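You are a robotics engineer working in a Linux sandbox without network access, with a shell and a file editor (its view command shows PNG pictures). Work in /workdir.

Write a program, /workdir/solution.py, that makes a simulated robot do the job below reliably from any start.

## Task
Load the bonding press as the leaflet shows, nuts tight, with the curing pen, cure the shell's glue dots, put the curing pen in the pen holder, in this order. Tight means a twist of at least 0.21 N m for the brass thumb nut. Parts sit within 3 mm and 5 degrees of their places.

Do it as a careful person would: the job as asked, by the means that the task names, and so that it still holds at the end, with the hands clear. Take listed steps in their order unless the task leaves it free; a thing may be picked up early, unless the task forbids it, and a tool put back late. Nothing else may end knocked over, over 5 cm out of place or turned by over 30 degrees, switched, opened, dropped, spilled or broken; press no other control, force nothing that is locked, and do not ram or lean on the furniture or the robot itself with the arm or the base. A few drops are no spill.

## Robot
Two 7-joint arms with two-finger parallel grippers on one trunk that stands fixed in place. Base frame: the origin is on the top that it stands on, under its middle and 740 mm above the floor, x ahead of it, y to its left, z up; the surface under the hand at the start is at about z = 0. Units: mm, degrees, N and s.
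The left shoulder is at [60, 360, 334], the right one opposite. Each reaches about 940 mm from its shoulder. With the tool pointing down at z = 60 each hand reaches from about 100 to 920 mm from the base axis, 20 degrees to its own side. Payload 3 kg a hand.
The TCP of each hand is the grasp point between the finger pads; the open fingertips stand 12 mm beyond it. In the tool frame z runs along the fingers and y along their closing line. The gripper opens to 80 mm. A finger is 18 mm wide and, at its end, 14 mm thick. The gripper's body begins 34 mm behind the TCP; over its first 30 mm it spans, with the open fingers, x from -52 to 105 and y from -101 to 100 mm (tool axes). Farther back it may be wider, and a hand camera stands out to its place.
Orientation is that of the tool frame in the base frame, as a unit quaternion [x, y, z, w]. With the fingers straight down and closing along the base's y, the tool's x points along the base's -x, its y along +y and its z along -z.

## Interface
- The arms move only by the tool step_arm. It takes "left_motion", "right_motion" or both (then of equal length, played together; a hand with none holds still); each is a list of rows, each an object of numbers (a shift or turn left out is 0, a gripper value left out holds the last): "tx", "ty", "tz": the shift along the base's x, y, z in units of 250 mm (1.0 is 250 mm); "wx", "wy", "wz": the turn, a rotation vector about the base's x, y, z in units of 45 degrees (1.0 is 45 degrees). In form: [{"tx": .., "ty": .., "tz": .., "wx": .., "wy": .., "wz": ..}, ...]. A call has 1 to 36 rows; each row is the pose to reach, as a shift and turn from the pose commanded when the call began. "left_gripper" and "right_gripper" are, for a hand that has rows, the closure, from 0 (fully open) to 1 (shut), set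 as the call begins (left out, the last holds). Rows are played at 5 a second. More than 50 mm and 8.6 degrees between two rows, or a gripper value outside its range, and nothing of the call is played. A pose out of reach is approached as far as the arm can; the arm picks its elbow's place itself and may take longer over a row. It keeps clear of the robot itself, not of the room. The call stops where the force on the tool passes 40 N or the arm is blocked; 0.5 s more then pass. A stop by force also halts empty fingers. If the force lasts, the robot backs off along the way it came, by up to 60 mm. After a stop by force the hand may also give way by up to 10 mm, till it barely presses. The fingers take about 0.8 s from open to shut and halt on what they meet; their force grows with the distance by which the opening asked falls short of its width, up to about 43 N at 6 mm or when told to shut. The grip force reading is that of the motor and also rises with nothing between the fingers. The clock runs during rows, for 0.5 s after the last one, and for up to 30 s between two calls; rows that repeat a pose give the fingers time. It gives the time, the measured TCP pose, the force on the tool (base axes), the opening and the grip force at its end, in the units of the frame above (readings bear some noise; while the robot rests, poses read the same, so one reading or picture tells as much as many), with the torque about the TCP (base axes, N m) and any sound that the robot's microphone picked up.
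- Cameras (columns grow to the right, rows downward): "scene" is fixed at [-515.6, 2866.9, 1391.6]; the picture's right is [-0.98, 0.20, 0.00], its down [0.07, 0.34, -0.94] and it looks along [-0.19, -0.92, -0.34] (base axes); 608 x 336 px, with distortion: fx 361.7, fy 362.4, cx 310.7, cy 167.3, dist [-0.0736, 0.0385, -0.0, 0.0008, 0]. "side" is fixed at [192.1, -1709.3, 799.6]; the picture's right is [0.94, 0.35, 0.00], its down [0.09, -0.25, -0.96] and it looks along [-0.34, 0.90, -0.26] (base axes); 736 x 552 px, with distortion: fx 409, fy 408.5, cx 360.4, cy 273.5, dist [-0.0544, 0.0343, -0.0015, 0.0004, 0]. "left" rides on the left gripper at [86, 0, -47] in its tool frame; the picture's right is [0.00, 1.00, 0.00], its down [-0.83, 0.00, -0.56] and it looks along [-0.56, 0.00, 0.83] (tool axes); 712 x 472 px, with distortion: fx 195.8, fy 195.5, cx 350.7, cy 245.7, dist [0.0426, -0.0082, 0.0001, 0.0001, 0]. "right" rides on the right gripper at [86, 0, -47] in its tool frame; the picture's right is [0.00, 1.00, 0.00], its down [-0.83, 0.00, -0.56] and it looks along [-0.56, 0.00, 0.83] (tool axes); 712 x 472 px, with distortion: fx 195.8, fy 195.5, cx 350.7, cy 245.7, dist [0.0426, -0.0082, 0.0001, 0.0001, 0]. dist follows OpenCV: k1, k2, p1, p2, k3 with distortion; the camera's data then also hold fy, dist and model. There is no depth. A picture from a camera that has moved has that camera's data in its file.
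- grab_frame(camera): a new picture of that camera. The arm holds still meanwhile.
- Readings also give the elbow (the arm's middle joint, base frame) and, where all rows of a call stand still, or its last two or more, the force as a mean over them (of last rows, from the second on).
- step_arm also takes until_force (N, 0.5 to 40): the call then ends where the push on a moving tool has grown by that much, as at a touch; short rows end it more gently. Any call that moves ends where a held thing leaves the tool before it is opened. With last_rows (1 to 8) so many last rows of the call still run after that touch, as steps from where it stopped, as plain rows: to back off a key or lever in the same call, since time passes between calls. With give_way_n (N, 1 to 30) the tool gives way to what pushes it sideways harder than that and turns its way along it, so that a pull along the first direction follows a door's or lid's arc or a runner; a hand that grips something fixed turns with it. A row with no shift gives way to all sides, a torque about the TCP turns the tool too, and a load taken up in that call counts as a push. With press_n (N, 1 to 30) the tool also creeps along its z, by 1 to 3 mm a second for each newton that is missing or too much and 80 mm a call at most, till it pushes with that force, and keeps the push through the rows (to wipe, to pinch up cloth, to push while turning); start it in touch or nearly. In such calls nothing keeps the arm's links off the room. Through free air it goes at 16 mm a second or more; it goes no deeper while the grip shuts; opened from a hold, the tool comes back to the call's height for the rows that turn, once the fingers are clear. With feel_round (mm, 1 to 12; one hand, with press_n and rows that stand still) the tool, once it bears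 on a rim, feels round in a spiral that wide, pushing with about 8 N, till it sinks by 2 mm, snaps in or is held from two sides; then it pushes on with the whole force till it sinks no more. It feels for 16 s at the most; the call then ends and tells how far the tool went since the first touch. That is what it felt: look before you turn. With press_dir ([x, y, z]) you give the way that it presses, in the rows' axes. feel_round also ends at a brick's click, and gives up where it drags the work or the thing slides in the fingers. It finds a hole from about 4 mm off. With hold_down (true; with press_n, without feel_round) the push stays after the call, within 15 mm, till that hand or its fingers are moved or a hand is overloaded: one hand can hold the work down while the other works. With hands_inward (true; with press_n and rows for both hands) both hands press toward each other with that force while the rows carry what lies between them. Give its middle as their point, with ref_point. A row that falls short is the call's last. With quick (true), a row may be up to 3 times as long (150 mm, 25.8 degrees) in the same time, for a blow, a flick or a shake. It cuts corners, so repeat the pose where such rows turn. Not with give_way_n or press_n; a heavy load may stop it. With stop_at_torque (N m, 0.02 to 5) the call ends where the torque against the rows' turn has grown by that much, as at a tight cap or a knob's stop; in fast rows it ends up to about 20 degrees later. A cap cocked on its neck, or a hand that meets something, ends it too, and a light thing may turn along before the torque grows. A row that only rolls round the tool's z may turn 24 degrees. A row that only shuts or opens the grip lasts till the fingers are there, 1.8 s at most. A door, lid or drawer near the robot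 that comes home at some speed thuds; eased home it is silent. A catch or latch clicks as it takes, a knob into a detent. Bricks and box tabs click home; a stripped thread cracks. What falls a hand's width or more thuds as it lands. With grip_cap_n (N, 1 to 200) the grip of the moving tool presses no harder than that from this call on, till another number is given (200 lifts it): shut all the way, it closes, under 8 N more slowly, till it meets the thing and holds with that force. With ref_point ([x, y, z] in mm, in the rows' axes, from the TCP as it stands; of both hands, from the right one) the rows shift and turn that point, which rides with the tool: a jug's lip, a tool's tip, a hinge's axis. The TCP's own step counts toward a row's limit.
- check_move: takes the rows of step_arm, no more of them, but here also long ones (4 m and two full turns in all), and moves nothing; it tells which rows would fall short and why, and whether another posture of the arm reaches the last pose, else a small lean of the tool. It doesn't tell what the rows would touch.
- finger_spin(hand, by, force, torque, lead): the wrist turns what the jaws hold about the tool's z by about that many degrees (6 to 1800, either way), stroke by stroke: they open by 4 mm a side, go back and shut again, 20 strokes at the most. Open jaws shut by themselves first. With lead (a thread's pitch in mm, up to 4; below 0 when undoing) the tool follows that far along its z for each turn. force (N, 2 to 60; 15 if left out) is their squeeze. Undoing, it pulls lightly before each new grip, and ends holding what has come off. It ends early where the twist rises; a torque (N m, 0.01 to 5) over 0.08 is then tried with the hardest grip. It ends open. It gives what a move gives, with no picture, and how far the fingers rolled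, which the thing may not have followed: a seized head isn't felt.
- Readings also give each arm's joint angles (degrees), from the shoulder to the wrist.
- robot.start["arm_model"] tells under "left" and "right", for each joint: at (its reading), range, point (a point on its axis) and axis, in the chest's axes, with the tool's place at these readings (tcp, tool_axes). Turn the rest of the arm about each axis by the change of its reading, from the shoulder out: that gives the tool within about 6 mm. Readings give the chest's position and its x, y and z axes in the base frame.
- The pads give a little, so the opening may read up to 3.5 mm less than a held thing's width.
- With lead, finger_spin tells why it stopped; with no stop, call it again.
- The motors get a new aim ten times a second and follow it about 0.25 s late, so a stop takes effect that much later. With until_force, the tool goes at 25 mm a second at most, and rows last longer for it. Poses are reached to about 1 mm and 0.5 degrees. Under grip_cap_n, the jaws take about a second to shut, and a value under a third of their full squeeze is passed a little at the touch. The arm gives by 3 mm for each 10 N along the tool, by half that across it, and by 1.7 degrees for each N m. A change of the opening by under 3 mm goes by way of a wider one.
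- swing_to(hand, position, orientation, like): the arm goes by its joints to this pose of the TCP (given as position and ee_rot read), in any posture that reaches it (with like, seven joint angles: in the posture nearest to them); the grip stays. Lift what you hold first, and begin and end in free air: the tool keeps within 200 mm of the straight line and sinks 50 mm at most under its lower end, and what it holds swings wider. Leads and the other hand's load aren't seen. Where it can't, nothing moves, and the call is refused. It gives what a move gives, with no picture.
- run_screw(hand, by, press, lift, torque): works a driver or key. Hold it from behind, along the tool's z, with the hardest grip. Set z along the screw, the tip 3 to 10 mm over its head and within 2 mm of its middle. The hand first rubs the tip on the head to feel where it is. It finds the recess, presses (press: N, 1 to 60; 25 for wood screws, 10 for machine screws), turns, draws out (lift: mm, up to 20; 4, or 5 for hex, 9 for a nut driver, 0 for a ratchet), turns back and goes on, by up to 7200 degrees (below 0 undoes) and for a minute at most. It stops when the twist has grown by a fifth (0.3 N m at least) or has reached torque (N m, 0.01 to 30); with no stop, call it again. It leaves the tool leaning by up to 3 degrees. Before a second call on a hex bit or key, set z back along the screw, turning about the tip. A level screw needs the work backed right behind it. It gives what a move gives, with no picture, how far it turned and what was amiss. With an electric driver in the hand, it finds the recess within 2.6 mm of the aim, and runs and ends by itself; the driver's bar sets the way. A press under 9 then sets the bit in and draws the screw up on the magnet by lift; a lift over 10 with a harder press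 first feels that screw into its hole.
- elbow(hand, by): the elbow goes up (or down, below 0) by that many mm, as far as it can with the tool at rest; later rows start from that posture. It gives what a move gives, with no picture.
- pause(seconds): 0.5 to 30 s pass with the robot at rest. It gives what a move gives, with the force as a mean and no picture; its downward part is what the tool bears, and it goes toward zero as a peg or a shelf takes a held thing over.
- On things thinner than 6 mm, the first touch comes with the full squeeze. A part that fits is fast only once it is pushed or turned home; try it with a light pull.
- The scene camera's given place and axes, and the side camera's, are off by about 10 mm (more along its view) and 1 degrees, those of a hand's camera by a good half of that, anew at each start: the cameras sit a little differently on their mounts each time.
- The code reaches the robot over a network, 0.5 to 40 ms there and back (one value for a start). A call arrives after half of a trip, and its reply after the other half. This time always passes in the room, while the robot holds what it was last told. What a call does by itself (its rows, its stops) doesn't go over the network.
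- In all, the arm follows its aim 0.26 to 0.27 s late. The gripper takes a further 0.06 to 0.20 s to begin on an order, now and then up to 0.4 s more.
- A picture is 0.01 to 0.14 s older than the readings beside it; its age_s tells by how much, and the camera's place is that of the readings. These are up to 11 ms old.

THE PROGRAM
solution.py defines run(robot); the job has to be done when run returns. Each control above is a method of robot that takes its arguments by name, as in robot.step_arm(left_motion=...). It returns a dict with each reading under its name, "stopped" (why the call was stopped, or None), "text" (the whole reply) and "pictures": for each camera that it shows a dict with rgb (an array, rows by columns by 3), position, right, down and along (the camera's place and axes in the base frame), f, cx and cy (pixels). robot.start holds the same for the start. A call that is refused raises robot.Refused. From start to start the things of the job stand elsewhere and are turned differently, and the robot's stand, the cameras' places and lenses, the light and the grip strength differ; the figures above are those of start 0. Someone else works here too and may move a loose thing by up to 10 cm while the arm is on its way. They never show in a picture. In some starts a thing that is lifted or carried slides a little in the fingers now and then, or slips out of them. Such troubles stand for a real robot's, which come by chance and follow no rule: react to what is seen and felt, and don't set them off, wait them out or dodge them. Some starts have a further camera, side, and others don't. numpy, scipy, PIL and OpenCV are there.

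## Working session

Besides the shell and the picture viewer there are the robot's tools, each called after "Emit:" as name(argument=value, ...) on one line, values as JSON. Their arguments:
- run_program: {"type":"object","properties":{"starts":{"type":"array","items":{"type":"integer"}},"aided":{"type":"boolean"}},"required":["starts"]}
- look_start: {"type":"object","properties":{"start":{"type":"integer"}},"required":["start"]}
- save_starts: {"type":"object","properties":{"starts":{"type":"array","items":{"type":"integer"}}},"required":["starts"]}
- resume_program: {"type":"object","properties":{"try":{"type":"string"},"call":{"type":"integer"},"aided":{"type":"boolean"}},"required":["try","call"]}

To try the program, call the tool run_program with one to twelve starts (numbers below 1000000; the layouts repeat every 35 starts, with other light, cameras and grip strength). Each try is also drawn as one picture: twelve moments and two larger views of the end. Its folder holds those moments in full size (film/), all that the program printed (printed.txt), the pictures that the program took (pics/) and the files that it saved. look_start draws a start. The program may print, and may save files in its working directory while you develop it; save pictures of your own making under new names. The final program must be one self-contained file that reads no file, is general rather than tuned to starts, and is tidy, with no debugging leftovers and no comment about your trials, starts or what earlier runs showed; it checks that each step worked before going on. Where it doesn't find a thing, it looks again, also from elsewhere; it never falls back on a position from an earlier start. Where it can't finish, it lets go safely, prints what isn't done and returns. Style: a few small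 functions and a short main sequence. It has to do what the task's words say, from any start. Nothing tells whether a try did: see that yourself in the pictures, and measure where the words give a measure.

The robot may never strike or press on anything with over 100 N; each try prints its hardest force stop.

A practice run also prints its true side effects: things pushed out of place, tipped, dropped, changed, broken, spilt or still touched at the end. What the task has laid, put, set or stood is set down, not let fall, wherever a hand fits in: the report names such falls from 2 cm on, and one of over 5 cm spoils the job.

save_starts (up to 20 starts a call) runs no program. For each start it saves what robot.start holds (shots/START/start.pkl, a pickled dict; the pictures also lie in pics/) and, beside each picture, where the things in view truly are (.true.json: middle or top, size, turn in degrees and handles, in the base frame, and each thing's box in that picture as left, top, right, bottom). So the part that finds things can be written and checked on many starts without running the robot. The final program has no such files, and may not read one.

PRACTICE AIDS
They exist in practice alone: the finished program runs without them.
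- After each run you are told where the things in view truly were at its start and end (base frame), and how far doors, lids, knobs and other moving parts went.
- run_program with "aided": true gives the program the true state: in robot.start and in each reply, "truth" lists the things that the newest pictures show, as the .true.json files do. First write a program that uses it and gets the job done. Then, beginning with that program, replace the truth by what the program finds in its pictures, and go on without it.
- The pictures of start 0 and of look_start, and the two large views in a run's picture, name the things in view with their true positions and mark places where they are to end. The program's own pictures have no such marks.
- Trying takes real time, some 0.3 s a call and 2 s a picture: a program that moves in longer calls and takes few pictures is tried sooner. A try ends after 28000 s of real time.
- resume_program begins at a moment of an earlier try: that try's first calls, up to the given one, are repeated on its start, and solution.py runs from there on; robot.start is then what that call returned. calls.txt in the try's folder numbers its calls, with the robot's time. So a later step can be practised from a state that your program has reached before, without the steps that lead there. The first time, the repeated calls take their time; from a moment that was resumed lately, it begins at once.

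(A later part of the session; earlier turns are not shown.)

```bash
cd /workdir && cat src/p5*.py
```

```text
# ---------------------------------------------------------------- handling things

# How a hand stands to look at a place, by merit: its lean, and the slope at which the camera looks ahead.
STANCES = (25, -.2), (45, -.2), (10, .25), (0, .6), (0, 1.)
ASLANT = (0, .6), (0, 1.), (10, .25)
STRAIGHT_DOWN = (10, 0), (25, 0), (45, 0), (0, 0)


def lies_flat(thing):
    return thing.tilt < 4


def can_go_straight(thing):
    """Whether one grip can take a thing to its seat. A plate that has fallen on the press may lie askew."""
    return thing.kind.is_ready and lies_flat(thing) and not (thing.kind is PLATE and is_on_press(thing))


class Worker:
    """Both hands, and what they know of the bench."""

    def __init__(self, robot):
        self.robot = robot
        self.hands = [Hand(robot, 'left'), Hand(robot, 'right')]
        self.bench = None
        self.failed = []  # the poses at which the fingers did not get hold of a thing
        self.awkward = []  # things as they lay where no hand could take them on from
        self.ways = {}  # the ways to poses that the robot has been asked about
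        self.bumps = 0  # how often a hand has met something on its way
        self.amber = dict.fromkeys(DOTS)  # the glue dots that are still to be cured, each with the first views of it

    # Getting about

    def allows(self, hand, poses):
        """Asks the robot whether the arm can follow the poses without meeting itself."""
        self.clear_way(hand)
        poses = poses if len(poses) <= 36 else [poses[int(k)] for k in np.linspace(0, len(poses) - 1, 36)]
        try:
            return 'every row is in reach' in self.robot.check_move(**{hand.name + '_motion': hand.rows(poses)})['text']
        except self.robot.Refused:
            return False

    def clear_way(self, hand):
        for other in self.hands:
            if other is not hand and not other.parked:
                self.park(other)

    def park(self, hand):
        rest = hand.unpolar(60 * hand.side, 560, 380, 45 * hand.side, 0)
        hand.follow(self.way(hand, rest) or [hand.pose.at_height(380)])
        if hand.p[2] > HIGH:
            hand.swing_to(rest, AT_REST)
        if hand.error(rest) > 15:
            raise Trouble(f'the {hand.name} hand could not get out of the way')
        hand.parked = True

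    def way(self, hand, pose, opening=None):
        if self.bench is None:
            return hand.arc(hand.pose, pose)
        return route(hand, hand.pose, pose, Room(self.bench), max(opening or 0, hand.width), hand.held,
                     HIGH if self.bumps else 100)

    def fly(self, hand, pose, opening=None):
        self.clear_way(hand)
        path = self.way(hand, pose, opening)
        hand.parked = False
        if path and not hand.follow(path, rest=1, opening=opening):
            if hand.held:
                self.check_width(hand)
            self.bumps += 1
            if self.bumps > 4:
                raise GiveUp('something keeps being in the way')
        if hand.error(pose) > 15:
            raise Trouble(f'the {hand.name} hand could not get to {pose.p.round()}')

    # Looking

    def look_from(self, hand, pose):
        with suppress(Trouble):  # a picture from short of that pose does as well
            self.fly(hand, pose, 80)
        return hand.look()

    def view_of(self, hand, p, height, swing=0, stances=STANCES):
        """A picture of a place from that far above it, the hand swung round by about so much; None if out of reach."""
        room = Room(self.bench)
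        for (lean, slope), extra in product(stances, (0, 25, -25, 55, -55)):
            pose = Pose(p, bearing(p - hand.base) + swing + extra, lean)
            pose = pose.shifted(height * (UP - slope * heading(pose.yaw)) - pose.rot.apply(CAMERA))
            if hand.slack(pose) > 0 and room(pose, 80) >= 8 and room.shows(p, pose):
                path = route(hand, hand.pose, pose, room, 80)
                if path and self.allows(hand, path):
                    return self.look_from(hand, pose)
        return None

    def views_of(self, p, height, swings, stances=STANCES):
        """Pictures of a place from several sides, by the hand that is at work if it can."""
        views = []
        for hand in sorted(self.hands, key=lambda hand: gap(p, hand.base) + 300 * hand.parked):
            views += [view for swing in swings[len(views):] if (view := self.view_of(hand, p, height, swing, stances))]
        return views

    def survey(self, stations):
        """Pictures of the whole bench from above."""
        views = []
        for hand in self.hands:
            for azimuth, radius, lean in stations:
                views.append(self.look_from(hand, hand.unpolar(azimuth * hand.side, radius, HIGH, 45 * hand.side, lean)))
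            if hand.white is None:
                hand.white = bench_colour([view for view in views if view.hand is hand])
        return views

    def get_bearings(self):
        """Finds the press, calibrates both cameras on it, and finds everything else."""
        for hand in self.hands:
            hand.follow([hand.pose.at_height(max(hand.p[2], HIGH))])
        views = self.survey(STATIONS)
        p, yaw = find_press(views)
        self.bench = Bench(Thing(PRESS, p, turn(yaw)), self.hands)
        self.bench.low += 130  # nothing else is known yet, so keep above the height of the pen
        close = []
        for hand in self.hands[::-1]:
            close += [view for height, swing, first in ((300, 0, 0), (230, -70, 2), (160, 0, 2), (230, 70, 2))
                      if (view := self.view_of(hand, p + UP * DECK, height, swing, STANCES[first:] + STANCES[:first]))]
        p, yaw = calibrate(close + over(views, p), p, yaw)
        self.bench = Bench(Thing(PRESS, p, turn(yaw)), self.hands)
        if not self.bench.take_stock(views):
            views += self.survey(OTHER_STATIONS)
            self.bench = Bench(self.bench.press, self.hands)
            self.bench.take_stock(views)
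        if not self.bench.pen_home:
            raise Trouble('the curing pen is not in sight')

    def find(self, kind, views, charts):
        """Looks closely at what may be a thing of a kind. Where it is one, notes how it lies."""
        for guess in self.bench.spot(kind, views, charts, 2, .6)[:3]:
            p = min((at_height(guess.p, chart.level) for chart in charts), key=lambda p: abs(p[2] - guess.p[2]))
            self.bench.things.append(guess)
            close = self.views_of(p, 150, (40, -40)) + self.views_of(p, 110, (40, -40), ASLANT)
            self.bench.things.remove(guess)
            reach = 30 + .6 * guess.kind.solids[0][2]
            things = self.bench.spot(kind, close or views, [Chart(p, (reach, reach), 2)], 1, .9)
            again = measure(guess.kind, p, guess.yaw, close or views)
            if guess.score > 1.4 * guess.kind.sure and again.score > .6 * guess.kind.sure:
                things.append(again)
            if things:
                self.bench.things.append(replace(max(things, key=merit), checked=True))
                return

    def check_seats(self, kind):
        """Looks whether a thing has come to sit in a place that was empty. One that is a little off is pushed home."""
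        for _ in range(4):
            seats = self.bench.seats(kind)
            views = self.views_of(np.mean([seat.p for seat in seats], 0), 200 if kind is PEN else 170, (0, 60, -60))
            thing, seat = max(((measure_at(seat, views), seat) for seat in seats), key=lambda pair: pair[0].score)
            if sits_in(thing, seat):
                self.bench.things.append(seat)
                return
            if not (is_nearly_in(thing, seat) and self.nudge(thing, seat)):
                return

    def check_pins(self):
        """Looks after any pin that no longer stands in its hole."""
        views = self.views_of(self.bench.press.point([0, 0, DECK]), 190, (0,), STRAIGHT_DOWN)
        for pin in self.bench.placed(PIN):
            if has_come_out(pin, views):
                self.find_again(pin)

    def find_near(self, kind, p, reach=170):
        """Looks for a thing round where it was: in its place, on the bench and on the press."""
        if any(gap(p, seat.p) < 60 for seat in self.bench.seats(kind)):
            self.check_seats(kind)
        if self.bench.lacks(kind):
            views, chart = self.views_of(at_height(p, 0), 270, (0, 60, -60)), Chart(at_height(p, 0), (reach, reach), 2)
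            if kind is GLASS and views:
                self.bench.note_racks(views, chart)
            self.find(kind, views, [chart] + self.bench.levels())

    def find_again(self, thing, shift=0):
        self.bench.things.remove(thing)
        self.find_near(thing.kind.upright, thing.p + shift)

    def loose(self, kind):
        """The things of a kind that lie about; looks over the whole bench again if none is known."""
        for stations in OTHER_STATIONS, STATIONS:
            if not self.bench.loose(kind):
                self.find(kind, self.survey(stations), [self.bench.top] + self.bench.levels())
        if not self.bench.loose(kind):
            raise GiveUp(f'no {kind.name} is to be found')
        return self.bench.loose(kind)

    def recheck(self, thing, view):
        """Measures a thing afresh. If it is gone from its place, looks for it and reports the trouble."""
        kind = thing.kind
        p, rot, score = fit(kind.edges, thing.p, thing.rot, [view], kind.moves, 1.)
        if score > kind.sure and gap(p, thing.p) < 3.5:
            thing.p, thing.rot = p, rot
        elif not (thing.checked and score > kind.sure / 3):
            self.find_again(thing)
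            raise Trouble(f'the {kind.name} is not where it was')
        thing.checked = False

    # Taking and setting down

    def way_in(self, hand, pose, opening, room, onward=()):
        """The way down to a pose if the robot says that it can go there, and on from there; else None."""
        key = hand, *np.round([*hand.joints, *pose.p, pose.yaw, pose.lean, opening])
        if key not in self.ways:
            there = route(hand, hand.pose, hover(hand, room, pose, opening), room, opening)
            there = there and there + [pose.shifted(30 * UP), pose]
            self.ways[key] = there if there and self.allows(hand, there) else None
        there = self.ways[key]
        return there if there and (not onward or self.allows(hand, there + onward)) else None

    def has_failed(self, pose):
        return sum(gap(pose.p, other.p) < 4 and abs(wrap(pose.yaw - other.yaw, 180)) < 25 for other in self.failed) > 1

    def choose(self, thing, goals, holds):
        """The best grip that the robot says it can make, or None."""
        room, refusals = Room(self.bench, [thing]), Counter()
        for _, grip in grips(self.hands, thing, goals, holds, room):
            hand, hold, _, take, put, goal = grip
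            taking, putting = (hand, round(take.yaw), take.lean), (hand, round(put.yaw), round(put.lean), goal)
            if refusals[taking] or refusals[putting] > 1 or refusals[hand] > 60 or self.has_failed(take):
                continue
            if not (there := self.way_in(hand, take, hold.wide, room)):
                refusals.update([taking, hand])
                continue
            lifted, over = take.shifted(thing.kind.drop * UP), put.shifted(goal.kind.drop * UP)
            onward = route(hand, lifted, over, room, hold.width, hold.load(thing, take))
            if onward and self.allows(hand, there + [lifted] + onward + [put]):
                return grip
            refusals.update([putting, hand])
        return None

    def aim(self, hand, goal):
        """The best pose in which the hand can bring what it holds to the goal, or None."""
        for end, planned in (hand.grip.goal, hand.grip.put), (hand.grip.thing, hand.grip.take):
            if goal.kind is end.kind and np.linalg.norm(goal.p - end.p) < 3:
                return pose_for(hand.held, goal, planned.yaw)
        options = puts(hand, hand.held, goal, hand.grip.hold.narrow, Room(self.bench))
        for _, pose in sorted(options, key=lambda option: option[0] + abs(wrap(option[1].yaw - hand.pose.yaw)) / 10):
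            path = self.way(hand, pose.shifted(goal.kind.drop * UP))
            if path and self.allows(hand, path + [pose]):
                return pose
        return None

    def bring_over(self, hand, goal):
        if not (pose := self.aim(hand, goal)):
            raise Trouble(f'the {hand.name} hand cannot bring the {goal.kind.name} there')
        self.fly(hand, pose.shifted(goal.kind.drop * UP))

    def close_on(self, hand, pose, hold):
        """Lowers the open fingers round a thing and shuts them; False, with the hand clear again, if they miss it."""
        hand.follow([pose.shifted(30 * UP), pose.shifted(22 * UP)], speed=25)
        hand.settle(pose.shifted(22 * UP))
        if hand.follow([pose.shifted(1.5 * UP)], speed=5, until_force=6) and hand.settle(pose):
            hand.set_opening(0)
            if -3.5 < hand.width - hold.width < 1.5:
                return True
        self.let_go(hand, hold.wide)
        self.failed.append(pose)
        return False

    def take(self, grip):
        """Looks once more, grips the thing and lifts it."""
        hand, hold, thing, planned = grip[:4]
        self.fly(hand, hover(hand, Room(self.bench, [thing]), planned, hold.wide), hold.wide)
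        yaw = thing.yaw
        if thing.kind.edges:
            self.recheck(thing, hand.look())
        pose = hold.pose(thing, planned.yaw + wrap(thing.yaw - yaw, 180) * bool(hold.turns), planned.lean)
        if not self.close_on(hand, pose, hold):
            self.find_again(thing)
            raise Trouble(f'the fingers did not get hold of the {thing.kind.name}')
        hand.held, hand.grip = hold.load(thing, hand.pose), grip
        self.bench.things.remove(thing)
        hand.follow([pose.shifted(thing.kind.drop * UP)], speed=8)
        self.check_width(hand)

    def let_go(self, hand, opening):
        if not hand.set_opening(opening):
            raise Trouble(f'the fingers of the {hand.name} hand did not open')
        hand.held = None
        hand.follow([hand.pose.shifted(12 * UP)], speed=6)
        hand.follow([hand.pose.shifted(45 * UP)], speed=25)

    def has_lost(self, hand):
        return hand.width < hand.grip.hold.width - 4.5 or 'left the' in (hand.stopped or '')

    def check_width(self, hand):
        if self.has_lost(hand):
            raise Trouble(f'the {hand.held.kind.name} slipped out of the fingers')

    def check_hold(self, hand):
        """Measures how far a held thing has slid down in the fingers."""
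        self.check_width(hand)
        load, kind = hand.held.out_of(hand), hand.held.kind
        if not kind.then:
            places = [load.p - slip * UP for slip in (0, 4, 8)]
            p, _, score = best_fit(IN_HAND.get(kind, kind.edges), places, [load.rot], [hand.look()], RISE, 1.)
            if score > kind.sure / 2 and abs(p[2] - load.p[2]) > 1.3:
                hand.held = replace(load, p=p).within(hand)

    def is_down(self, hand, goal):
        def low_enough():
            return hand.held.out_of(hand).taken_as(goal.kind).p[2] < goal.p[2] + goal.kind.play

        self.check_width(hand)
        if not low_enough():
            self.check_hold(hand)
        return low_enough()

    def lower(self, hand, goal):
        """Lowers a held thing till it bears. Where it sticks, presses; where it lands on a rim, feels for the way in."""
        self.check_hold(hand)
        pose = pose_for(hand.held, goal, hand.pose.yaw)
        start = pose.shifted((goal.kind.entry if goal.placed else 8) * UP)
        hand.follow([start], speed=12)
        hand.settle(start, .35)
        end = pose.at_height(max(pose.p[2] - 6, RIM_CLEAR if goal.kind is DISPLAY and goal.placed else 0))
        hand.follow([end], speed=2.5, until_force=4)
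        for options in [{'press_n': 7}, {'press_n': 10, 'feel_round': 4}][:1 + goal.placed]:
            if self.is_down(hand, goal):
                return True
            hand.step([{}] * 6, press_dir=[0, 0, -1], **options)
        return self.is_down(hand, goal) or not goal.placed

    def carry(self, hand, goal):
        """Takes a held thing to its goal and lowers it there."""
        self.bring_over(hand, goal)
        height = hand.p[2]
        for _ in range(2):
            if self.lower(hand, goal):
                return
            hand.follow([hand.pose.at_height(height)], speed=10)
        raise Trouble(f'the {goal.kind.name} would not go into its place')

    def set_down(self, hand, goal):
        self.carry(hand, goal)
        self.let_go(hand, hand.grip.hold.narrow)
        self.bench.things.append(goal)

    def put_back(self, hand):
        """Sets a held thing down on the bench, where it came from if that can be; the pen goes into its holder."""
        origin = hand.grip.thing
        goals = self.bench.seats(PEN) if origin.kind.upright is PEN else [] if is_on_press(origin) else [origin]
        goals += free_spots(self.bench, origin, origin.kind)
        self.set_down(hand, next((goal for goal in goals if self.aim(hand, goal)), origin))

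    def slide(self, thing, shift):
        """Bears on a thing with the fingertips and slides it; False where no hand can."""
        room = Room(self.bench, [thing])
        for hand, opening, pose in islice(touches(self.hands, thing, shift, room), 200):
            if self.way_in(hand, pose, opening, room, [pose.shifted(shift / 2), pose.shifted(shift)]):
                self.fly(hand, hover(hand, room, pose, opening), opening)
                if not thing.placed:
                    self.recheck(thing, hand.look())
                hand.follow([pose.shifted(30 * UP), pose.shifted(22 * UP)], speed=25)
                hand.settle(pose.shifted(22 * UP), 1.)
                hand.follow([pose.shifted(-12 * UP)], speed=3, until_force=2)
                steps = int(np.linalg.norm(shift) / 4) + 1
                for count in np.diff([*range(0, steps, 33), steps]):
                    path = [hand.pose.shifted(shift * max(k, 0) / steps) for k in range(-2, count + 1)]
                    hand.step(hand.rows(path), press_n=11, press_dir=[0, 0, -1])
                hand.follow([hand.pose.shifted(40 * UP)], speed=12)
                return True
        return False

    def nudge(self, thing, seat):
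        """Brings home a thing that is a little off its place: the pen by its top, others under the fingertips."""
        shift = at_height(seat.p - thing.p, 0)
        if thing.kind is not PEN:
            return self.slide(replace(thing, placed=True), shift + heading(bearing(shift)))
        if grip := self.choose(replace(thing, rot=turn(bearing(shift))), [seat], [HOLDS[PEN][0]._replace(turns=(0, 180))]):
            self.fly(grip.hand, grip.take.shifted(40 * UP), grip.hold.wide)
            if self.close_on(grip.hand, grip.take, grip.hold):
                grip.hand.follow([grip.take.shifted(shift)], speed=3, rest=2)
                self.let_go(grip.hand, grip.hold.wide)
        return bool(grip)

    def stopovers(self, thing, kind, holds):
        """Places where a thing can be set down as a kind and easily be taken on from, the best first."""
        room, prices = Room(self.bench, [thing]), {}
        spots = [spot for spot in free_spots(self.bench, thing, kind)
                 if not any(other.kind is kind and gap(other.p, spot.p) < 30 for other in self.awkward)]
        for spot in dict.fromkeys(grip.goal for _, grip in grips(self.hands, thing, spots, holds, room)):
            goals = self.bench.seats(kind.upright) if kind.is_ready else turned_about(kind.then, spot.p)
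            prices |= {spot: price for price, _ in grips(self.hands, spot, goals, HOLDS[kind], room)[:1]}
            if len(prices) > 11:
                break
        return sorted(prices, key=prices.get)

    def move_aside(self, thing, kind, holds):
        """Sets a thing down on a stopover, as its own kind or rolled over into the next; False where no hand can."""
        if not (grip := lies_flat(thing) and self.choose(thing, self.stopovers(thing, kind, holds), holds)):
            return False
        self.take(grip)
        self.set_down(grip.hand, grip.goal)
        if kind is not thing.kind and kind.edges:
            self.find_again(grip.goal)
        return True

    def bring_out(self, thing):
        """Rolls a fallen thing over, or moves a thing to where it is more easily taken; False where no hand can."""
        kind = thing.kind
        if not kind.is_ready and self.move_aside(thing, kind.then, HOLDS[kind]):
            return True
        self.awkward.append(thing)
        if self.move_aside(thing, kind, all_holds(kind)):
            return True
        if kind.solids[0][4] < 20:  # nothing that would topple
            room = Room(self.bench, [thing])
            for share, (shift, ways) in product((1, .5), slides(self.bench, self.hands, thing)[:40]):
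                if any(self.way_in(hand, pose, hold.wide, room) for _, hand, hold, pose in ways) and self.slide(thing, share * shift):
                    self.find_again(thing, .7 * share * shift)
                    return True
        return False

    def pick_for(self, goals):
        """Takes up a thing of the goals' kind, in a grip that will do for one of them."""
        kind = goals[0].kind
        for _ in range(8):
            self.ways.clear()
            for thing in sorted(self.loose(kind), key=lambda thing: (thing.kind is kind, gap(thing.p, self.bench.press.p))):
                if grip := can_go_straight(thing) and self.choose(thing, goals, HOLDS[thing.kind]):
                    self.take(grip)
                    return grip
                if self.bring_out(thing):
                    break
            else:
                if not any(map(self.bring_out, in_the_way(self.bench, self.hands, thing))):
                    self.find_again(thing)
        raise GiveUp(f'no hand can get at the {kind.name}')

    def recover(self):
        """Puts back what a hand still holds, or looks for what it has lost."""
        for hand in self.hands:
            if hand.held and self.has_lost(hand):
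                kind, p, hand.held = hand.held.kind.upright, hand.p, None
                hand.follow([hand.pose.shifted(40 * UP)], speed=15)
                known = len(self.bench.things)
                self.find_near(kind, p)
                for thing in self.bench.things[known:]:  # what has fallen into its place is taken up and set down properly
                    thing.placed = thing.placed and not self.choose(thing, [thing], HOLDS[kind])
            elif hand.held:
                self.put_back(hand)
                self.find_again(self.bench.things[-1])

    def finish(self):
        """Lets go of anything that is still held, and takes the hands out of the way."""
        for hand in self.hands:
            with suppress(Trouble, GiveUp):
                if hand.held and not self.has_lost(hand):
                    self.put_back(hand)
            with suppress(Trouble):
                if hand.held:
                    hand.follow([hand.pose.at_height(0)], speed=5, until_force=3)
                    self.let_go(hand, hand.grip.hold.narrow)
                if not hand.parked:
                    self.park(hand)
```

```bash
cd /workdir && cat src/p6*.py; cat mk.py h_log.py h_slip.py; cat lg
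```

```text
# ---------------------------------------------------------------- the job

def place(worker, hand, seat):
    """Sets a held thing into its place and looks whether it sits there."""
    worker.set_down(hand, seat)
    if not sits_in(measure_at(seat, [hand.look()]), seat):
        worker.find_again(seat)
    if any(gap(seat.p, empty.p) < 1 for empty in worker.bench.seats(seat.kind)):
        raise Trouble(f'the {seat.kind.name} does not sit in its place')


def load(worker, kind):
    """Fills the places of a kind, after that of any pin that has come out."""
    while seats := worker.bench.seats(PIN) or worker.bench.seats(kind):
        grip = worker.pick_for(seats)
        place(worker, grip.hand, grip.goal)
        if grip.goal.kind in (SHELL, GLASS, PLATE):
            worker.check_pins()


def spin(worker, hand, nut, by, **limit):
    """Turns the nut that is between the fingers, lets go and sees how far down it is. Tells what stopped it, if anything."""
    hand.call(hand.robot.finger_spin, hand=hand.name, by=min(by, 1260), lead=PITCH, force=SPIN_GRIP, **limit)
    stopped = hand.stopped or ''
    worker.let_go(hand, hand.width)
    hand.unwind()
    places = [at_height(nut.p, z) for z in (NUT_SEAT, 102, STUD_START)]
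    p, _, score = best_fit(NUT.edges, places, [nut.rot], [hand.look()], RISE, 1.)
    if score < NUT.sure / 2:
        p, _, score = best_fit(NUT.edges, places, [nut.rot], worker.views_of(nut.p, 130, (0, 70), STANCES[::-1]), RISE, 1.)
    if score < NUT.sure / 2:
        worker.find_again(nut)
        raise Trouble('a thumb nut is not on its stud')
    nut.p = p
    return stopped


def grip_nut(worker, nut):
    """Takes hold of a nut on its stud."""
    grip = worker.choose(nut, [nut], HOLDS[NUT])
    if not grip:
        raise GiveUp('no hand can get at a thumb nut')
    worker.fly(grip.hand, grip.take.shifted(40 * UP), grip.hold.wide)
    if not worker.close_on(grip.hand, grip.take.at_height(max(grip.take.p[2], NUT_SEAT + 15.5)), grip.hold):
        raise Trouble('the fingers did not get hold of a thumb nut')
    return grip.hand


def withstands(worker, nut, twist):
    """Turns a nut on slowly with the hardest grip, and tells whether the twist rises that high."""
    hand = grip_nut(worker, nut)
    hand.step([{}] * 3)
    borne = hand.reply[hand.name + '_torque'][2]
    hand.step(hand.rows([hand.pose._replace(yaw=hand.pose.yaw - 2.5 * k) for k in range(1, 29)]), stop_at_torque=max(twist - borne, .05))
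    firm = 'torque' in (hand.stopped or '')
    worker.let_go(hand, HOLDS[NUT][0].narrow)
    return firm


def is_tight(worker, nut):
    return withstands(worker, nut, TWIST) or withstands(worker, nut, LEAST_TWIST)


def start_nuts(worker):
    while seats := worker.bench.seats(NUT):
        grip = worker.pick_for(seats)
        worker.carry(grip.hand, grip.goal)
        worker.bench.things.append(grip.goal)
        spin(worker, grip.hand, grip.goal, 1080)


def tighten_nuts(worker):
    """Runs both nuts down to just above the plate, so that it stays level, and then tightens them in turn."""
    start_nuts(worker)
    first, second = worker.bench.placed(NUT)
    for nut in second, first:
        for _ in range(3):
            if nut.p[2] < NUT_SEAT + .6 or spin(worker, grip_nut(worker, nut), nut, (nut.p[2] - NUT_SEAT) / PITCH * 360):
                break
    for _ in range(5):
        for nut in first, second:
            spin(worker, grip_nut(worker, nut), nut, 720, torque=TWIST)
        if is_tight(worker, first) and is_tight(worker, second):
            break
    else:
        raise GiveUp('a thumb nut does not get tight')
    if max(first.p[2], second.p[2]) > NUT_SEAT + 4:
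        raise GiveUp('a thumb nut is stuck above the plate')


def redness(view, p):
    """How red a glue dot's hole in the plate looks, on its floor and on its wall."""
    p, _, _ = fit(EYELET, at_height(p, NUT_SEAT), turn(0), [view], SHIFT, 1.)
    points = p + np.multiply.outer((0, 1.5, 3, 6.2, 6.7), [heading(a) for a in range(0, 360, 10)])
    return np.log(view.sample(np.float32(view.rgb), points).mean(1)).mean(0) @ [1, -.5, -.5]


def is_pale(worker, dot):
    """Tells whether a glue dot looks less red than at the first look. It may lie in the shade, so it is seen from two sides."""
    p = worker.bench.press.point([*dot, SHELL_RIM])
    if not worker.amber[dot]:
        worker.amber[dot] = worker.views_of(p, 125, (0, 80), STRAIGHT_DOWN)
        if not worker.amber[dot]:
            raise Trouble('a glue dot is not in sight')
        return False
    return any(redness(worker.look_from(view.hand, view.pose), p) < redness(view, p) - .012 for view in worker.amber[dot])


def shine_on(worker, hand, spot):
    """Holds the pen's tip over a glue dot."""
    worker.bring_over(hand, spot)
    worker.check_hold(hand)
    pose = pose_for(hand.held, spot, hand.pose.yaw)
    hand.follow([pose], speed=8, until_force=4)
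    hand.settle(pose)
    hand.call(worker.robot.pause, seconds=4.5)
    hand.follow([pose.shifted(35 * UP)], speed=15)


def cure(worker):
    """Cures the dots that are still amber and puts the pen back, till all of them are pale."""
    for _ in range(4):
        load(worker, PEN)
        for dot in list(worker.amber):
            if is_pale(worker, dot):
                del worker.amber[dot]
        if not worker.amber:
            return
        spots = [Thing(PEN, worker.bench.press.point([*dot, NUT_SEAT + 10]), turn(0)) for dot in worker.amber]
        spots.sort(key=lambda spot: -abs(spot.p[1]) + spot.p[0])  # the one next to an arm's base decides the grip
        hand = worker.pick_for(spots[:1]).hand
        for spot in spots:
            shine_on(worker, hand, spot)
        place(worker, hand, worker.bench.seats(PEN)[0])
    raise GiveUp('a glue dot still looks amber')


STEPS = [('finding the press and the parts', Worker.get_bearings),
         *((f'loading the {kind.name}' + 's' * (kind is PIN), load, kind) for kind in (PIN, SHELL, DISPLAY, GLASS, PLATE)),
         ('tightening the nuts', tighten_nuts),
         ('curing the glue dots and putting the pen back', cure)]


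def retry(worker, step, *arguments):
    for _ in range(10):
        try:
            worker.recover()
            return step(worker, *arguments)
        except Trouble as trouble:
            print('Trying again:', trouble)
    raise GiveUp('it kept going wrong')


def run(robot):
    worker = Worker(robot)
    for number, (_, *step) in enumerate(STEPS):
        try:
            retry(worker, *step)
        except GiveUp as reason:
            print(f'Stopped, since {reason}. Not done:', ', '.join(name for name, *_ in STEPS[number:]))
            break
    worker.finish()
import sys,glob
# mk.py [harness]  -> lib.py (all parts) and solution.py (parts + harness)
text='\n\n'.join(open(f).read() for f in sorted(glob.glob('src/p*.py')))
open('lib.py','w').write(text)
for h in sys.argv[1:]: text+='\n\n'+open(h).read()
open('solution.py','w').write(text)
# ---- development log
import re, time, pickle, traceback
np.set_printoptions(precision=1, suppress=True, linewidth=200)
LOG = open('log.txt', 'w'); DEPTH = [0]; TRUTH = []; PICS = []; T0 = time.time(); CLOCK = [0]; AIDED = [0]
TN = {'locating pin': 'locating pin', 'shell': 'grey cover shell', 'display': 'green display', 'glass': 'cover glass',
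      'pressure plate': 'black pressure plate', 'thumb nut': 'brass thumb nut', 'curing pen': 'curing pen', 'fallen pin': 'locating pin', 'fallen pen': 'curing pen'}
def say(*a): print(f'{CLOCK[0]:5.0f} ' + ' ' * DEPTH[0] + ' '.join(map(str, a)), file=LOG, flush=True)
def brief(x):
    if isinstance(x, Pose): return f'({x.p[0]:.1f},{x.p[1]:.1f},{x.p[2]:.1f} y{wrap(x.yaw):.0f} l{x.lean:.0f})'
    if isinstance(x, Thing): return f'<{x.kind.name.split()[-1]} {x.p}' + (f' y{x.yaw:.1f}' if x.kind.period else '') + (f' t{x.tilt:.1f}' if x.tilt > .3 else '') + (f' s{x.score:.2f} m{x.mark:.2f}>' if x.score else '>')
    if isinstance(x, Grip): return f'[{x.hand.name[0]} w{x.hold.wide} {brief(x.take)}->{brief(x.put)}]'
    if isinstance(x, (Hand, Kind)): return x.name
    if isinstance(x, (Worker, Bench, Room, Chart, Hold)): return ''
    if isinstance(x, View): return f'#{x.number}'
    if isinstance(x, (float, np.floating)): return f'{x:.2f}'
    if isinstance(x, Rot): return ''
    if isinstance(x, np.ndarray): return str(x)
    if isinstance(x, (list, tuple)): return '[' + ' '.join(brief(y) for y in x[:1 if x and isinstance(x[0], Thing) and not x[0].score else 6]) + ']'
    return str(x)
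def truth_of(kind, p):
    ts = [t for t in TRUTH if t['name'] == TN.get(kind.upright.name)]
    if not ts: return ''
    t = min(ts, key=lambda t: np.linalg.norm(np.array(t['centre']) - p))
    return f"TRUE{t['centre']} y{t['yaw']} t{t['tilt']} z{t['foot_top_z']}"
def traced(owner, name, after=None):
    f = getattr(owner, name) if owner else globals()[name]
    def g(*a, **k):
        say(name, *filter(None, map(brief, a))); DEPTH[0] += 1
        try: r = f(*a, **k)
        except (Trouble, GiveUp) as e: say('!!', name, e); raise
        finally: DEPTH[0] -= 1
        note = after(r, *a) if after else ''
        if r is not None or note: say(' ->', brief(r) if r is not None else '', note)
        return r
    setattr(owner, name, g) if owner else globals().__setitem__(name, g)
_look = Hand.look
def look(h):
    r = h.robot.grab_frame(camera=h.name); v = View(r['pictures'][h.name], h); v.number = len(PICS); TRUTH[:] = r.get('truth', [])
    p = dict(v.picture); p['rgb'] = cv2.imencode('.png', p['rgb'])[1]
    PICS.append((h.name, p, tuple(h.pose), h.rot.as_quat(), h.width, list(TRUTH), (h.held.kind.name, h.held.p, h.held.rot.as_quat()) if h.held else None))
    return v
Hand.look = look
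_read = Hand.read
def read(h, reply):
    _read(h, reply); CLOCK[0] = reply['clock']
    if 'fingers rolled' in reply: say('SPUN', brief(h.pose), 'rolled', reply['fingers rolled'], 'strokes', reply.get('strokes'), reply[h.name + '_joint angles'], reply[h.name + '_torque'], reply.get('sound', ''))
    for l in reply['text'].split('\n'):
        if re.match('sound|heard|microphone', l): say('SOUND', l[:100])
    far = [l[:200] for l in reply['text'].split('\n') if 'out of reach' in l]
    if h.stopped or far: say('STOP', h.name[0], brief(h.pose), 'F', reply[h.name + '_wrist_force'], re.sub(r'stopped in row |\(\w+ hand\)|the force on the tool changed.*|; the comm.*', '', h.stopped or '')[:120], *far, reply[h.name + '_joint angles'] if far else '')
Hand.read = read
def mid(h): return h.p + h.rot.apply(h.held.point([0, 0, max(s[4] for s in h.held.kind.solids) / 2]))
traced(Worker, 'recheck', lambda r, w, t, v: brief(t) + truth_of(t.kind, t.p))
traced(Worker, 'take', lambda r, w, g: f'width {g.hand.width} force {g.hand.reply[g.hand.name + "_finger_force"]}')
traced(Worker, 'check_hold', lambda r, w, h: f'#{len(PICS)-1} w{h.width} held {h.held.p} centre {mid(h)} ' + truth_of(h.held.kind, h.p))
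traced(Worker, 'lower', lambda r, w, h, *a: brief(h.pose) + f" F{h.reply[h.name + '_wrist_force']}")
traced(Worker, 'get_bearings', lambda r, w: '\n'.join(map(brief, w.bench.fixed[:1] + w.bench.fixed[5:] + w.bench.things)) + str([h.mount for h in w.hands]))
def found(r, w, kind, *a):
    ts = {(tuple(t['centre']), t['yaw'], t['tilt'], tuple(t['foot_top_z'])) for P in PICS[-3:] for t in P[5] if t['name'] == TN[kind.name]}
    return 'KNOWN ' + ' '.join(t.kind.name.replace(' ', '_') + brief(t) + 'P' * t.placed for t in w.bench.things[-1:] if t.kind.upright is kind) + ' TRUE ' + ' '.join(str(t) for t in ts if all(gap(t[0], k.p) > 4 for k in w.bench.things[:-1] if k.kind.upright is kind))
traced(Worker, 'find_near', found)
for n in ('choose', 'bring_out', 'move_aside', 'slide', 'survey', 'put_back', 'check_pins', 'nudge'): traced(Worker, n)
traced(Bench, 'search')
traced(None, 'measure_at', lambda r, g, v: f'off {r.p - g.p} ' + truth_of(g.kind, g.p))
traced(None, 'spin', lambda r, w, h, g, *a: brief(g) + truth_of(g.kind, g.p) + f' j7 {h.joints[6]}')
traced(None, 'is_pale')
_red = redness
def redness(view, p):
    r = _red(view, p); say('red', brief(view), brief(view.pose), f'{r:.3f}'); return r
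for n in ('load', 'cure'): traced(None, n)
traced(None, 'withstands', lambda r, w, n, t: str([h.reply[h.name + '_torque'][2] for h in w.hands if not h.parked]))
STEPS = [(n, globals().get(f.__name__) or getattr(Worker, f.__name__), *a) for n, f, *a in STEPS]
_W = Worker.__init__
def W(w, robot): _W(w, robot); globals()['WORKER'] = w
Worker.__init__ = W
_run = run
def run(robot):
    AIDED[0] = 'truth' in robot.start
    import cProfile, pstats
    prof = cProfile.Profile()
    try: prof.runcall(_run, robot)
    except Exception: say(traceback.format_exc()); print(traceback.format_exc()[-600:])
    if AIDED[0] and 'probe' in globals():
        try: probe(WORKER)
        except Exception: say(traceback.format_exc())
    pstats.Stats(prof, stream=open('prof.txt', 'w')).sort_stats('cumtime').print_stats(45)
    say('END', round(time.time() - T0))
    pickle.dump((PICS, {h.name: (h.mount, h.white) for h in WORKER.hands}), open('pics.pkl', 'wb'))
# ---- lets go of things at random
RNG = np.random.default_rng(); SLIPS = [0]; PLAN = {}; SHOTS = []
_take, _step, _fly = Worker.take, Hand.step, Worker.fly
def snap(w, label):
    b = w.bench; f = lambda t: (t.kind.name, t.p, t.rot.as_quat(), t.score, t.placed)
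    SHOTS.append((label, len(PICS), CLOCK[0], None, None, [f(t) for t in b.fixed], [f(t) for t in b.things], cv2.imencode('.png', np.uint8(b.low))[1]))
    pickle.dump(SHOTS, open('shots.pkl', 'wb'))
def take(w, g):
    PLAN.clear(); _take(w, g)
    if SLIPS[0] < MOST and RNG.random() < CHANCE.get(g.thing.kind, .0): PLAN.update(how=RNG.choice(['way', 'end'], p=[.45, .55]), skip=RNG.integers(5) if g.thing.kind is PEN and g.goal.p[2] > 50 and RNG.random() < .3 else 4 if g.thing.kind is PEN and g.goal.p[2] > 50 else 0)
def fly(w, h, pose, opening=None):
    if h.held and PLAN:
        if PLAN['skip']: PLAN['skip'] -= 1
        else: PLAN['now'] = True
    return _fly(w, h, pose, opening)
def step(h, rows, opening=None, **o):
    if not (h.held and PLAN.get('now')): return _step(h, rows, opening, **o)
    n = len(rows); k = int(RNG.integers(n)) if PLAN['how'] == 'way' else max(0, n - 1 - int(RNG.integers(4)))
    PLAN.clear(); SLIPS[0] += 1; name = h.held.kind.name
    if k: _step(h, rows[:k])
    base = rows[k - 1] if k else dict.fromkeys(rows[0], 0.)
    rest = [{a: r[a] - base[a] if a[0] == 't' else 0. for a in r} for r in rows[k:k + 3]]
    _step(h, rest, h.width + 9); _step(h, [{}] * 5, 0)
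    h.stopped = 'the held thing left the tool'; say('FORCED', name, brief(h.pose)); snap(WORKER, name)
Worker.take, Hand.step, Worker.fly = take, step, fly
MOST = 6
CHANCE = {PIN: .3, SHELL: .45, DISPLAY: .45, GLASS: .45, PLATE: .45, NUT: .35, PEN: .5}
def short_nuts(worker):
    while seats := worker.bench.seats(NUT):
        grip = worker.pick_for(seats); worker.carry(grip.hand, grip.goal); worker.bench.things.append(grip.goal)
        spin(worker, grip.hand, grip.goal, 200)
STEPS = [(n, short_nuts if 'tighten' in n else f, *a) for n, f, *a in STEPS]
def is_pale(worker, dot): CURED[dot] += 1; return CURED[dot] > 1
CURED = Counter()
def retry(worker, step, *arguments):
    for _ in range(14):
        try:
            worker.recover(); return step(worker, *arguments)
        except Trouble as trouble:
            if 'slipped' not in str(trouble): print('Again:', trouble)
    raise GiveUp('it kept going wrong')
#!/bin/bash
# lg run [from-pattern] [width]
grep -v "^ *[0-9]* *search\|check_hold \(left\|right\)$\| take \[\| recheck <\| measure_at <\| lower \(left\|right\)\|STATE\| measure_nut " runs/$1*/log.txt | sed -n "/${2:-.}/,\$p" | sed 's/locating //; s/: it sank and bears again.*/ sank/' | cut -c1-${3:-170}
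```

```bash
cd /workdir && ls runs | tail -14; ./lg 052_start102 . 200 | grep -v -- '-> \[\] ' | head -120
```

```text
050_start32
050_start33
051_start39
051_start66
052_start102
052_start103
052_start104
052_start105
052_start106
052_start107
052_start108
052_start109
052_start110
052_start111
    0 get_bearings
    2  survey [[45 330 20] [18 480 15] [0 330 20] [-14 480 15] [-45 520 15] [-40 330 20]]
   55   -> [#0 #1 #2 #3 #4 #5] 
   95   -> [<leaflet [ 527.3 -288.1    0. ] y-84.7 s0.58 m0.46>] 
   95   -> [<card [ 535.6 -584.7    0. ] y-90.0 s0.71 m0.90>] 
   95   -> [<pen [ 390.2 -621.8    0. ] s0.66 m0.59>] 
   95   -> [<plate [ 249.  -527.1    0. ] y63.4 s0.54 m0.56>] 
   95   -> [<shell [ 92.7 132.9   0. ] y38.3 s0.84 m0.72>] 
   95   -> [<display [ 429.9 -239.6    0. ] y152.5 s0.58 m0.71>] 
   95   -> [<nut [ 411.4 -336.7    0. ] s0.75 m0.79> <nut [ 402.2 -479.3    0. ] s0.68 m0.74>] 
   95   -> [<glass [523.7  35.1   0.4] y85.1 t3.3 s0.35 m0.45>] 
   95   -> [<pin [482.6 122.3   0. ] s0.93 m0.89> <pin [376.1  51.3   0. ] s0.81 m0.89>] 
   95  survey [[60 300 25] [30 400 10] [5 500 5] [-20 270 30] [-30 470 5] [-60 400 15]]
  174   -> [#22 #23 #24 #25 #26 #27] 
  174   -> [<leaflet [ 526.5 -288.     0. ] y-84.6 s0.60 m0.51>] 
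  174   -> [<card [ 535.4 -585.4    0. ] y-90.2 s0.68 m0.84>] 
  174   -> [<pen [ 390.  -621.3    0. ] s0.65 m0.70>] 
  174   -> [<plate [ 249. -527.    0.] y63.5 s0.43 m0.54>] 
  174   -> [<shell [ 92.6 132.8   0. ] y38.3 s0.84 m0.71>] 
  174   -> [<display [ 429.9 -239.8    0. ] y152.8 s0.61 m0.76>] 
  174   -> [<nut [ 411.5 -337.1    0. ] s0.78 m0.81> <nut [ 402.2 -479.3    0. ] s0.67 m0.84>] 
  174   -> [<glass [523.6  34.7   0.5] y85.6 t4.8 s0.35 m0.43>] 
  174   -> [<pin [483.4 122.3   0. ] s0.99 m0.89> <pin [376.4  51.4   0. ] s0.95 m0.89>] 
  174  ->  <press [ 274.9 -249.8    0. ] y90.0>
<leaflet [ 526.5 -288.     0. ] y-84.6 s0.60 m0.51>
<card [ 535.4 -585.4    0. ] y-90.2 s0.68 m0.84>
<holder [ 390.  -619.8    0. ] y0.0>
<pen [ 390.  -619.8    6. ] s0.74 m0.00>
<plate [ 249. -527.    0.] y63.5 s0.43 m0.54>
<shell [ 92.6 132.8   0. ] y38.3 s0.84 m0.71>
<display [ 429.9 -239.8    0. ] y152.8 s0.61 m0.76>
<nut [ 411.5 -337.1    0. ] s0.78 m0.81>
<nut [ 402.2 -479.3    0. ] s0.67 m0.84>
<glass [523.6  34.7   0.5] y85.6 t4.8 s0.35 m0.43>
<pin [483.4 122.3   0. ] s0.99 m0.89>
<pin [376.4  51.4   0. ] s0.95 m0.89>[array([-0.9, -0.4, -7.2, -0.4,  0.2,  0.3]), array([ 1.5,  2. , -1.5,  0.1,  0.2, -0.1])]
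  174 load pin
  174  choose <pin [376.4  51.4   0. ] s0.95 m0.89> [<pin [ 238.4 -213.8   54. ]>] [  ]
  214   -> [l w30 (376.4,51.4,24.0 y-90 l10)->(311.4,-213.8,78.0 y-60 l10)] 
  222    ->  <pin [376.2  51.2   0. ] s0.95 m0.89>TRUE[376.0, 51.0, 16.0] y-106.0 t0 z[0.0, 31.0]
  232   ->  width 13.1 force 24.2
  235    ->  #37 w13.1 held [-4.2 -0.  23.4] centre [ 311.8 -213.1  108.4] TRUE[312.0, -213.0, 108.0] y-76.0 t0 z[93.0, 124.0]
  239   STOP l (311.1,-214.1,77.9 y-60 l10) F [1.0, 0.3, 0.7] 8 :  
  239   -> True (311.1,-214.1,77.9 y-60 l10) F[1.0, 0.3, 0.7]
  242   -> <pin [ 311.9 -214.8   54. ] s0.99 m0.00> off [ 0.5 -1.   0. ] TRUE[311.0, -214.0, 70.0] y-76.0 t0 z[54.0, 85.0]
  242  choose <pin [483.4 122.3   0. ] s0.99 m0.89> [<pin [ 238.4 -213.8   54. ]>] [  ]
  242   -> [l w30 (483.4,122.3,24.0 y-70 l0)->(238.4,-213.8,78.0 y-120 l-0)] 
  252    ->  <pin [483.7 122.1   0. ] s0.99 m0.89>TRUE[484.0, 122.0, 16.0] y7.0 t0 z[0.0, 31.0]
  265   ->  width 13.3 force 23.7
  269    ->  #40 w13.3 held [-0.  -0.  24.5] centre [ 239.6 -215.9  111.1] TRUE[240.0, -216.0, 111.0] y-43.0 t0 z[96.0, 127.0]
  277   STOP l (239.1,-213.5,78.3 y-120 l-0) F [0.6, -0.1, -0.2] 9 :  
  277   -> True (239.1,-213.5,78.3 y-120 l-0) F[0.6, -0.1, -0.2]
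  280   -> <pin [ 238.1 -213.4   54. ] s0.95 m0.00> off [-0.2  0.4  0. ] TRUE[239.0, -213.0, 70.0] y-43.0 t0 z[54.0, 85.0]
  280  survey [[60 300 25] [30 400 10] [5 500 5] [-20 270 30] [-30 470 5] [-60 400 15]]
  333   -> [#42 #43 #44 #45 #46 #47] 
  333   -> [<pin [ 209.9 -161.1    0. ] s0.38 m0.30>] 
  333   -> [<pin [ 209.5 -162.6    0. ] s0.18 m0.30>] 
  373   -> [<pin [ 208.7 -161.7    0. ] s0.53 m0.74>] 
  373   -> [<pin [ 209.8 -165.3    0. ] y5.4 s0.31 m0.63>] 
  373   -> [<pin [ 211.4 -163.8    0. ] s0.27 m0.74>] 
  373  choose <pin [ 208.7 -161.7    0. ] s0.53 m0.74> [<pin [ 311.4 -285.8   54. ]>] [  ]
  373   -> [l w30 (208.7,-161.7,24.0 y-20 l-20)->(311.4,-285.8,78.0 y-120 l-20)] 
  382    ->  <pin [ 208.5 -161.8    0. ] s0.53 m0.74>TRUE[211.0, -161.0, 16.0] y114.0 t0 z[0.0, 31.0]
  396   ->  width 13.2 force 23.7
  400    ->  #61 w13.2 held [ 8.1 -0.  22.4] centre [ 314.4 -288.3  111.5] TRUE[314.0, -290.0, 111.0] y14.0 t1 z[96.0, 127.0]
  407   STOP l (311.7,-285.2,87.0 y-120 l-20) F [0.2, 0.4, 0.2] 4 :  
  407    ->  #62 w13.2 held [ 8.1 -0.  22.4] centre [ 311.6 -285.3   78.7] TRUE[311.0, -287.0, 79.0] y14.0 t1 z[63.0, 94.0]
  408    ->  #63 w13.2 held [ 8.1 -0.  22.4] centre [ 312.3 -284.8   77.5] TRUE[311.0, -287.0, 78.0] y14.0 t0 z[62.0, 93.0]
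  410   STOP l (312.2,-284.4,78.9 y-120 l-21) F [0.6, 0.3, -0.1] 6  sank
  410   -> True (312.2,-284.4,78.9 y-120 l-21) F[0.6, 0.3, -0.1]
  414   -> <pin [ 310.7 -286.9   54. ] s0.91 m0.00> off [-0.6 -1.1  0. ] TRUE[311.0, -286.0, 70.0] y14.0 t0 z[54.0, 85.0]
  414  survey [[60 300 25] [30 400 10] [5 500 5] [-20 270 30] [-30 470 5] [-60 400 15]]
  470   -> [#65 #66 #67 #68 #69 #70] 
  470   -> [<pin [ 318.7 -289.7   64. ] y-99.7 s0.38 m1.46> <pin [ 314.3 -207.9   64. ] y-110.0 s0.36 m1.38>] 
  518  survey [[45 330 20] [18 480 15] [0 330 20] [-14 480 15] [-45 520 15] [-40 330 20]]
  577   -> [#87 #88 #89 #90 #91 #92] 
  577   -> [<pin [212.7  43.7   0. ] s0.23 m0.23>] 
  577   -> [<pin [ 226.8 -208.8   64. ] y166.5 s0.30 m1.32> <pin [ 311.5 -294.1   64. ] y-141.0 s0.25 m1.43>] 
  668   -> [<pin [216.7  39.2   0. ] y-177.4 s0.45 m1.04>] 
  668  choose <pin [216.7  39.2   0. ] y-177.4 s0.45 m1.04> [<pin [ 238.4 -285.8   54. ]>] [ ]
  668  bring_out <pin [216.7  39.2   0. ] y-177.4 s0.45 m1.04>
  668   move_aside <pin [216.7  39.2   0. ] y-177.4 s0.45 m1.04> fallen pin [     ]
  668    choose <pin [216.7  39.2   0. ] y-177.4 s0.45 m1.04> [<pin [370.  130.2   0. ] y-90.0>] [     ]
  668     -> [r w30 (206.7,38.7,15.5 y3 l-15)->(370.0,120.2,15.5 y90 l-15)] 
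  689      ->  <pin [216.7  39.2   0. ] y-177.4 s0.45 m1.04>TRUE[217.0, 38.0, 7.0] y91.0 t90 z[-1.0, 15.0]
  702     ->  width 12.9 force 23.9
  706      ->  #113 w12.9 held [-5.2 -0.  17.3] centre [370.9 128.9  37.8] TRUE[217.0, 38.0, 7.0] y91.0 t90 z[-1.0, 15.0]
  712     STOP r (370.1,121.3,15.0 y90 l-15) F [0.0, -0.2, 0.4] 5 :  
  712     -> True (370.1,121.3,15.0 y90 l-15) F[0.0, -0.2, 0.4]
  716    -> True 
  716   -> True 
  716  choose <pin [370.  130.2   0. ] y-90.0> [<pin [ 238.4 -285.8   54. ]>] [ ]
  729  bring_out <pin [370.  130.2   0. ] y-90.0>
  729   move_aside <pin [370.  130.2   0. ] y-90.0> fallen pin [     ]
  729    choose <pin [370.  130.2   0. ] y-90.0> [<pin [470.  230.2   0. ] y-60.0>] [     ]
  729     -> [l w30 (370.0,120.2,16.2 y-90 l45)->(475.0,221.5,16.2 y-60 l45)] 
  758      find_near pin [370.  130.2   0. ]
  768        -> [<pin [372.4 132.4   0. ] s0.40 m0.79>] 
  768        -> [<pin [365.  136.2   0. ] y118.3 s0.37 m1.08> <pin [371.9 122.7   0. ] y108.8 s0.34 m0.28>] 
  768        -> [<pin [ 286.1 -173.8   64. ] y-129.1 s0.29 m2.24>] 
  768        -> [<pin [370.5 130.4   0. ] s0.25 m0.79>] 
  786        -> [<pin [369.8 130.8   0. ] y-89.1 s0.45 m1.42>] 
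  786       ->  KNOWN fallen_pin<pin [369.8 130.8   0. ] y-89.1 s0.45 m1.42> TRUE ((370.0, 131.0, 7.0), 180.0, 90, (-1.0, 15.0))
  786      !! recheck the fallen pin is not where it was
  786     !! take the fallen pin is not where it was
  786    !! move_aside the fallen pin is not where it was
  786   !! bring_out the fallen pin is not where it was
  786  !! load the fallen pin is not where it was
  786 load pin
  786  choose <pin [369.8 130.8   0. ] y-89.1 s0.45 m1.42> [<pin [ 238.4 -285.8   54. ]>] [ ]
  786  bring_out <pin [369.8 130.8   0. ] y-89.1 s0.45 m1.42>
  786   move_aside <pin [369.8 130.8   0. ] y-89.1 s0.45 m1.42> fallen pin [     ]
  786    choose <pin [369.8 130.8   0. ] y-89.1 s0.45 m1.42> [<pin [470.  230.2   0. ] y-60.0>] [     ]
  786     -> [l w30 (369.9,120.8,16.2 y-89 l40)->(475.0,221.5,16.2 y-60 l40)] 
  817      ->  <pin [369.8 130.8   0. ] y-89.1 s0.45 m1.42>TRUE[370.0, 131.0, 7.0] y180.0 t90 z[-1.0, 15.0]
  828     ->  width 12.7 force 23.8
  830      ->  #122 w12.7 held [-2.2 -0.  19.4] centre [470.4 229.6  36.1] TRUE[370.0, 131.0, 7.0] y180.0 t90 z[-1.0, 15.0]
  837     STOP l (475.0,220.5,16.3 y-60 l40) F [-0.3, -0.9, 0.5] 6 :  
  837     -> True (475.0,220.5,16.3 y-60 l40) F[-0.3, -0.9, 0.5]
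  840    -> True 
```

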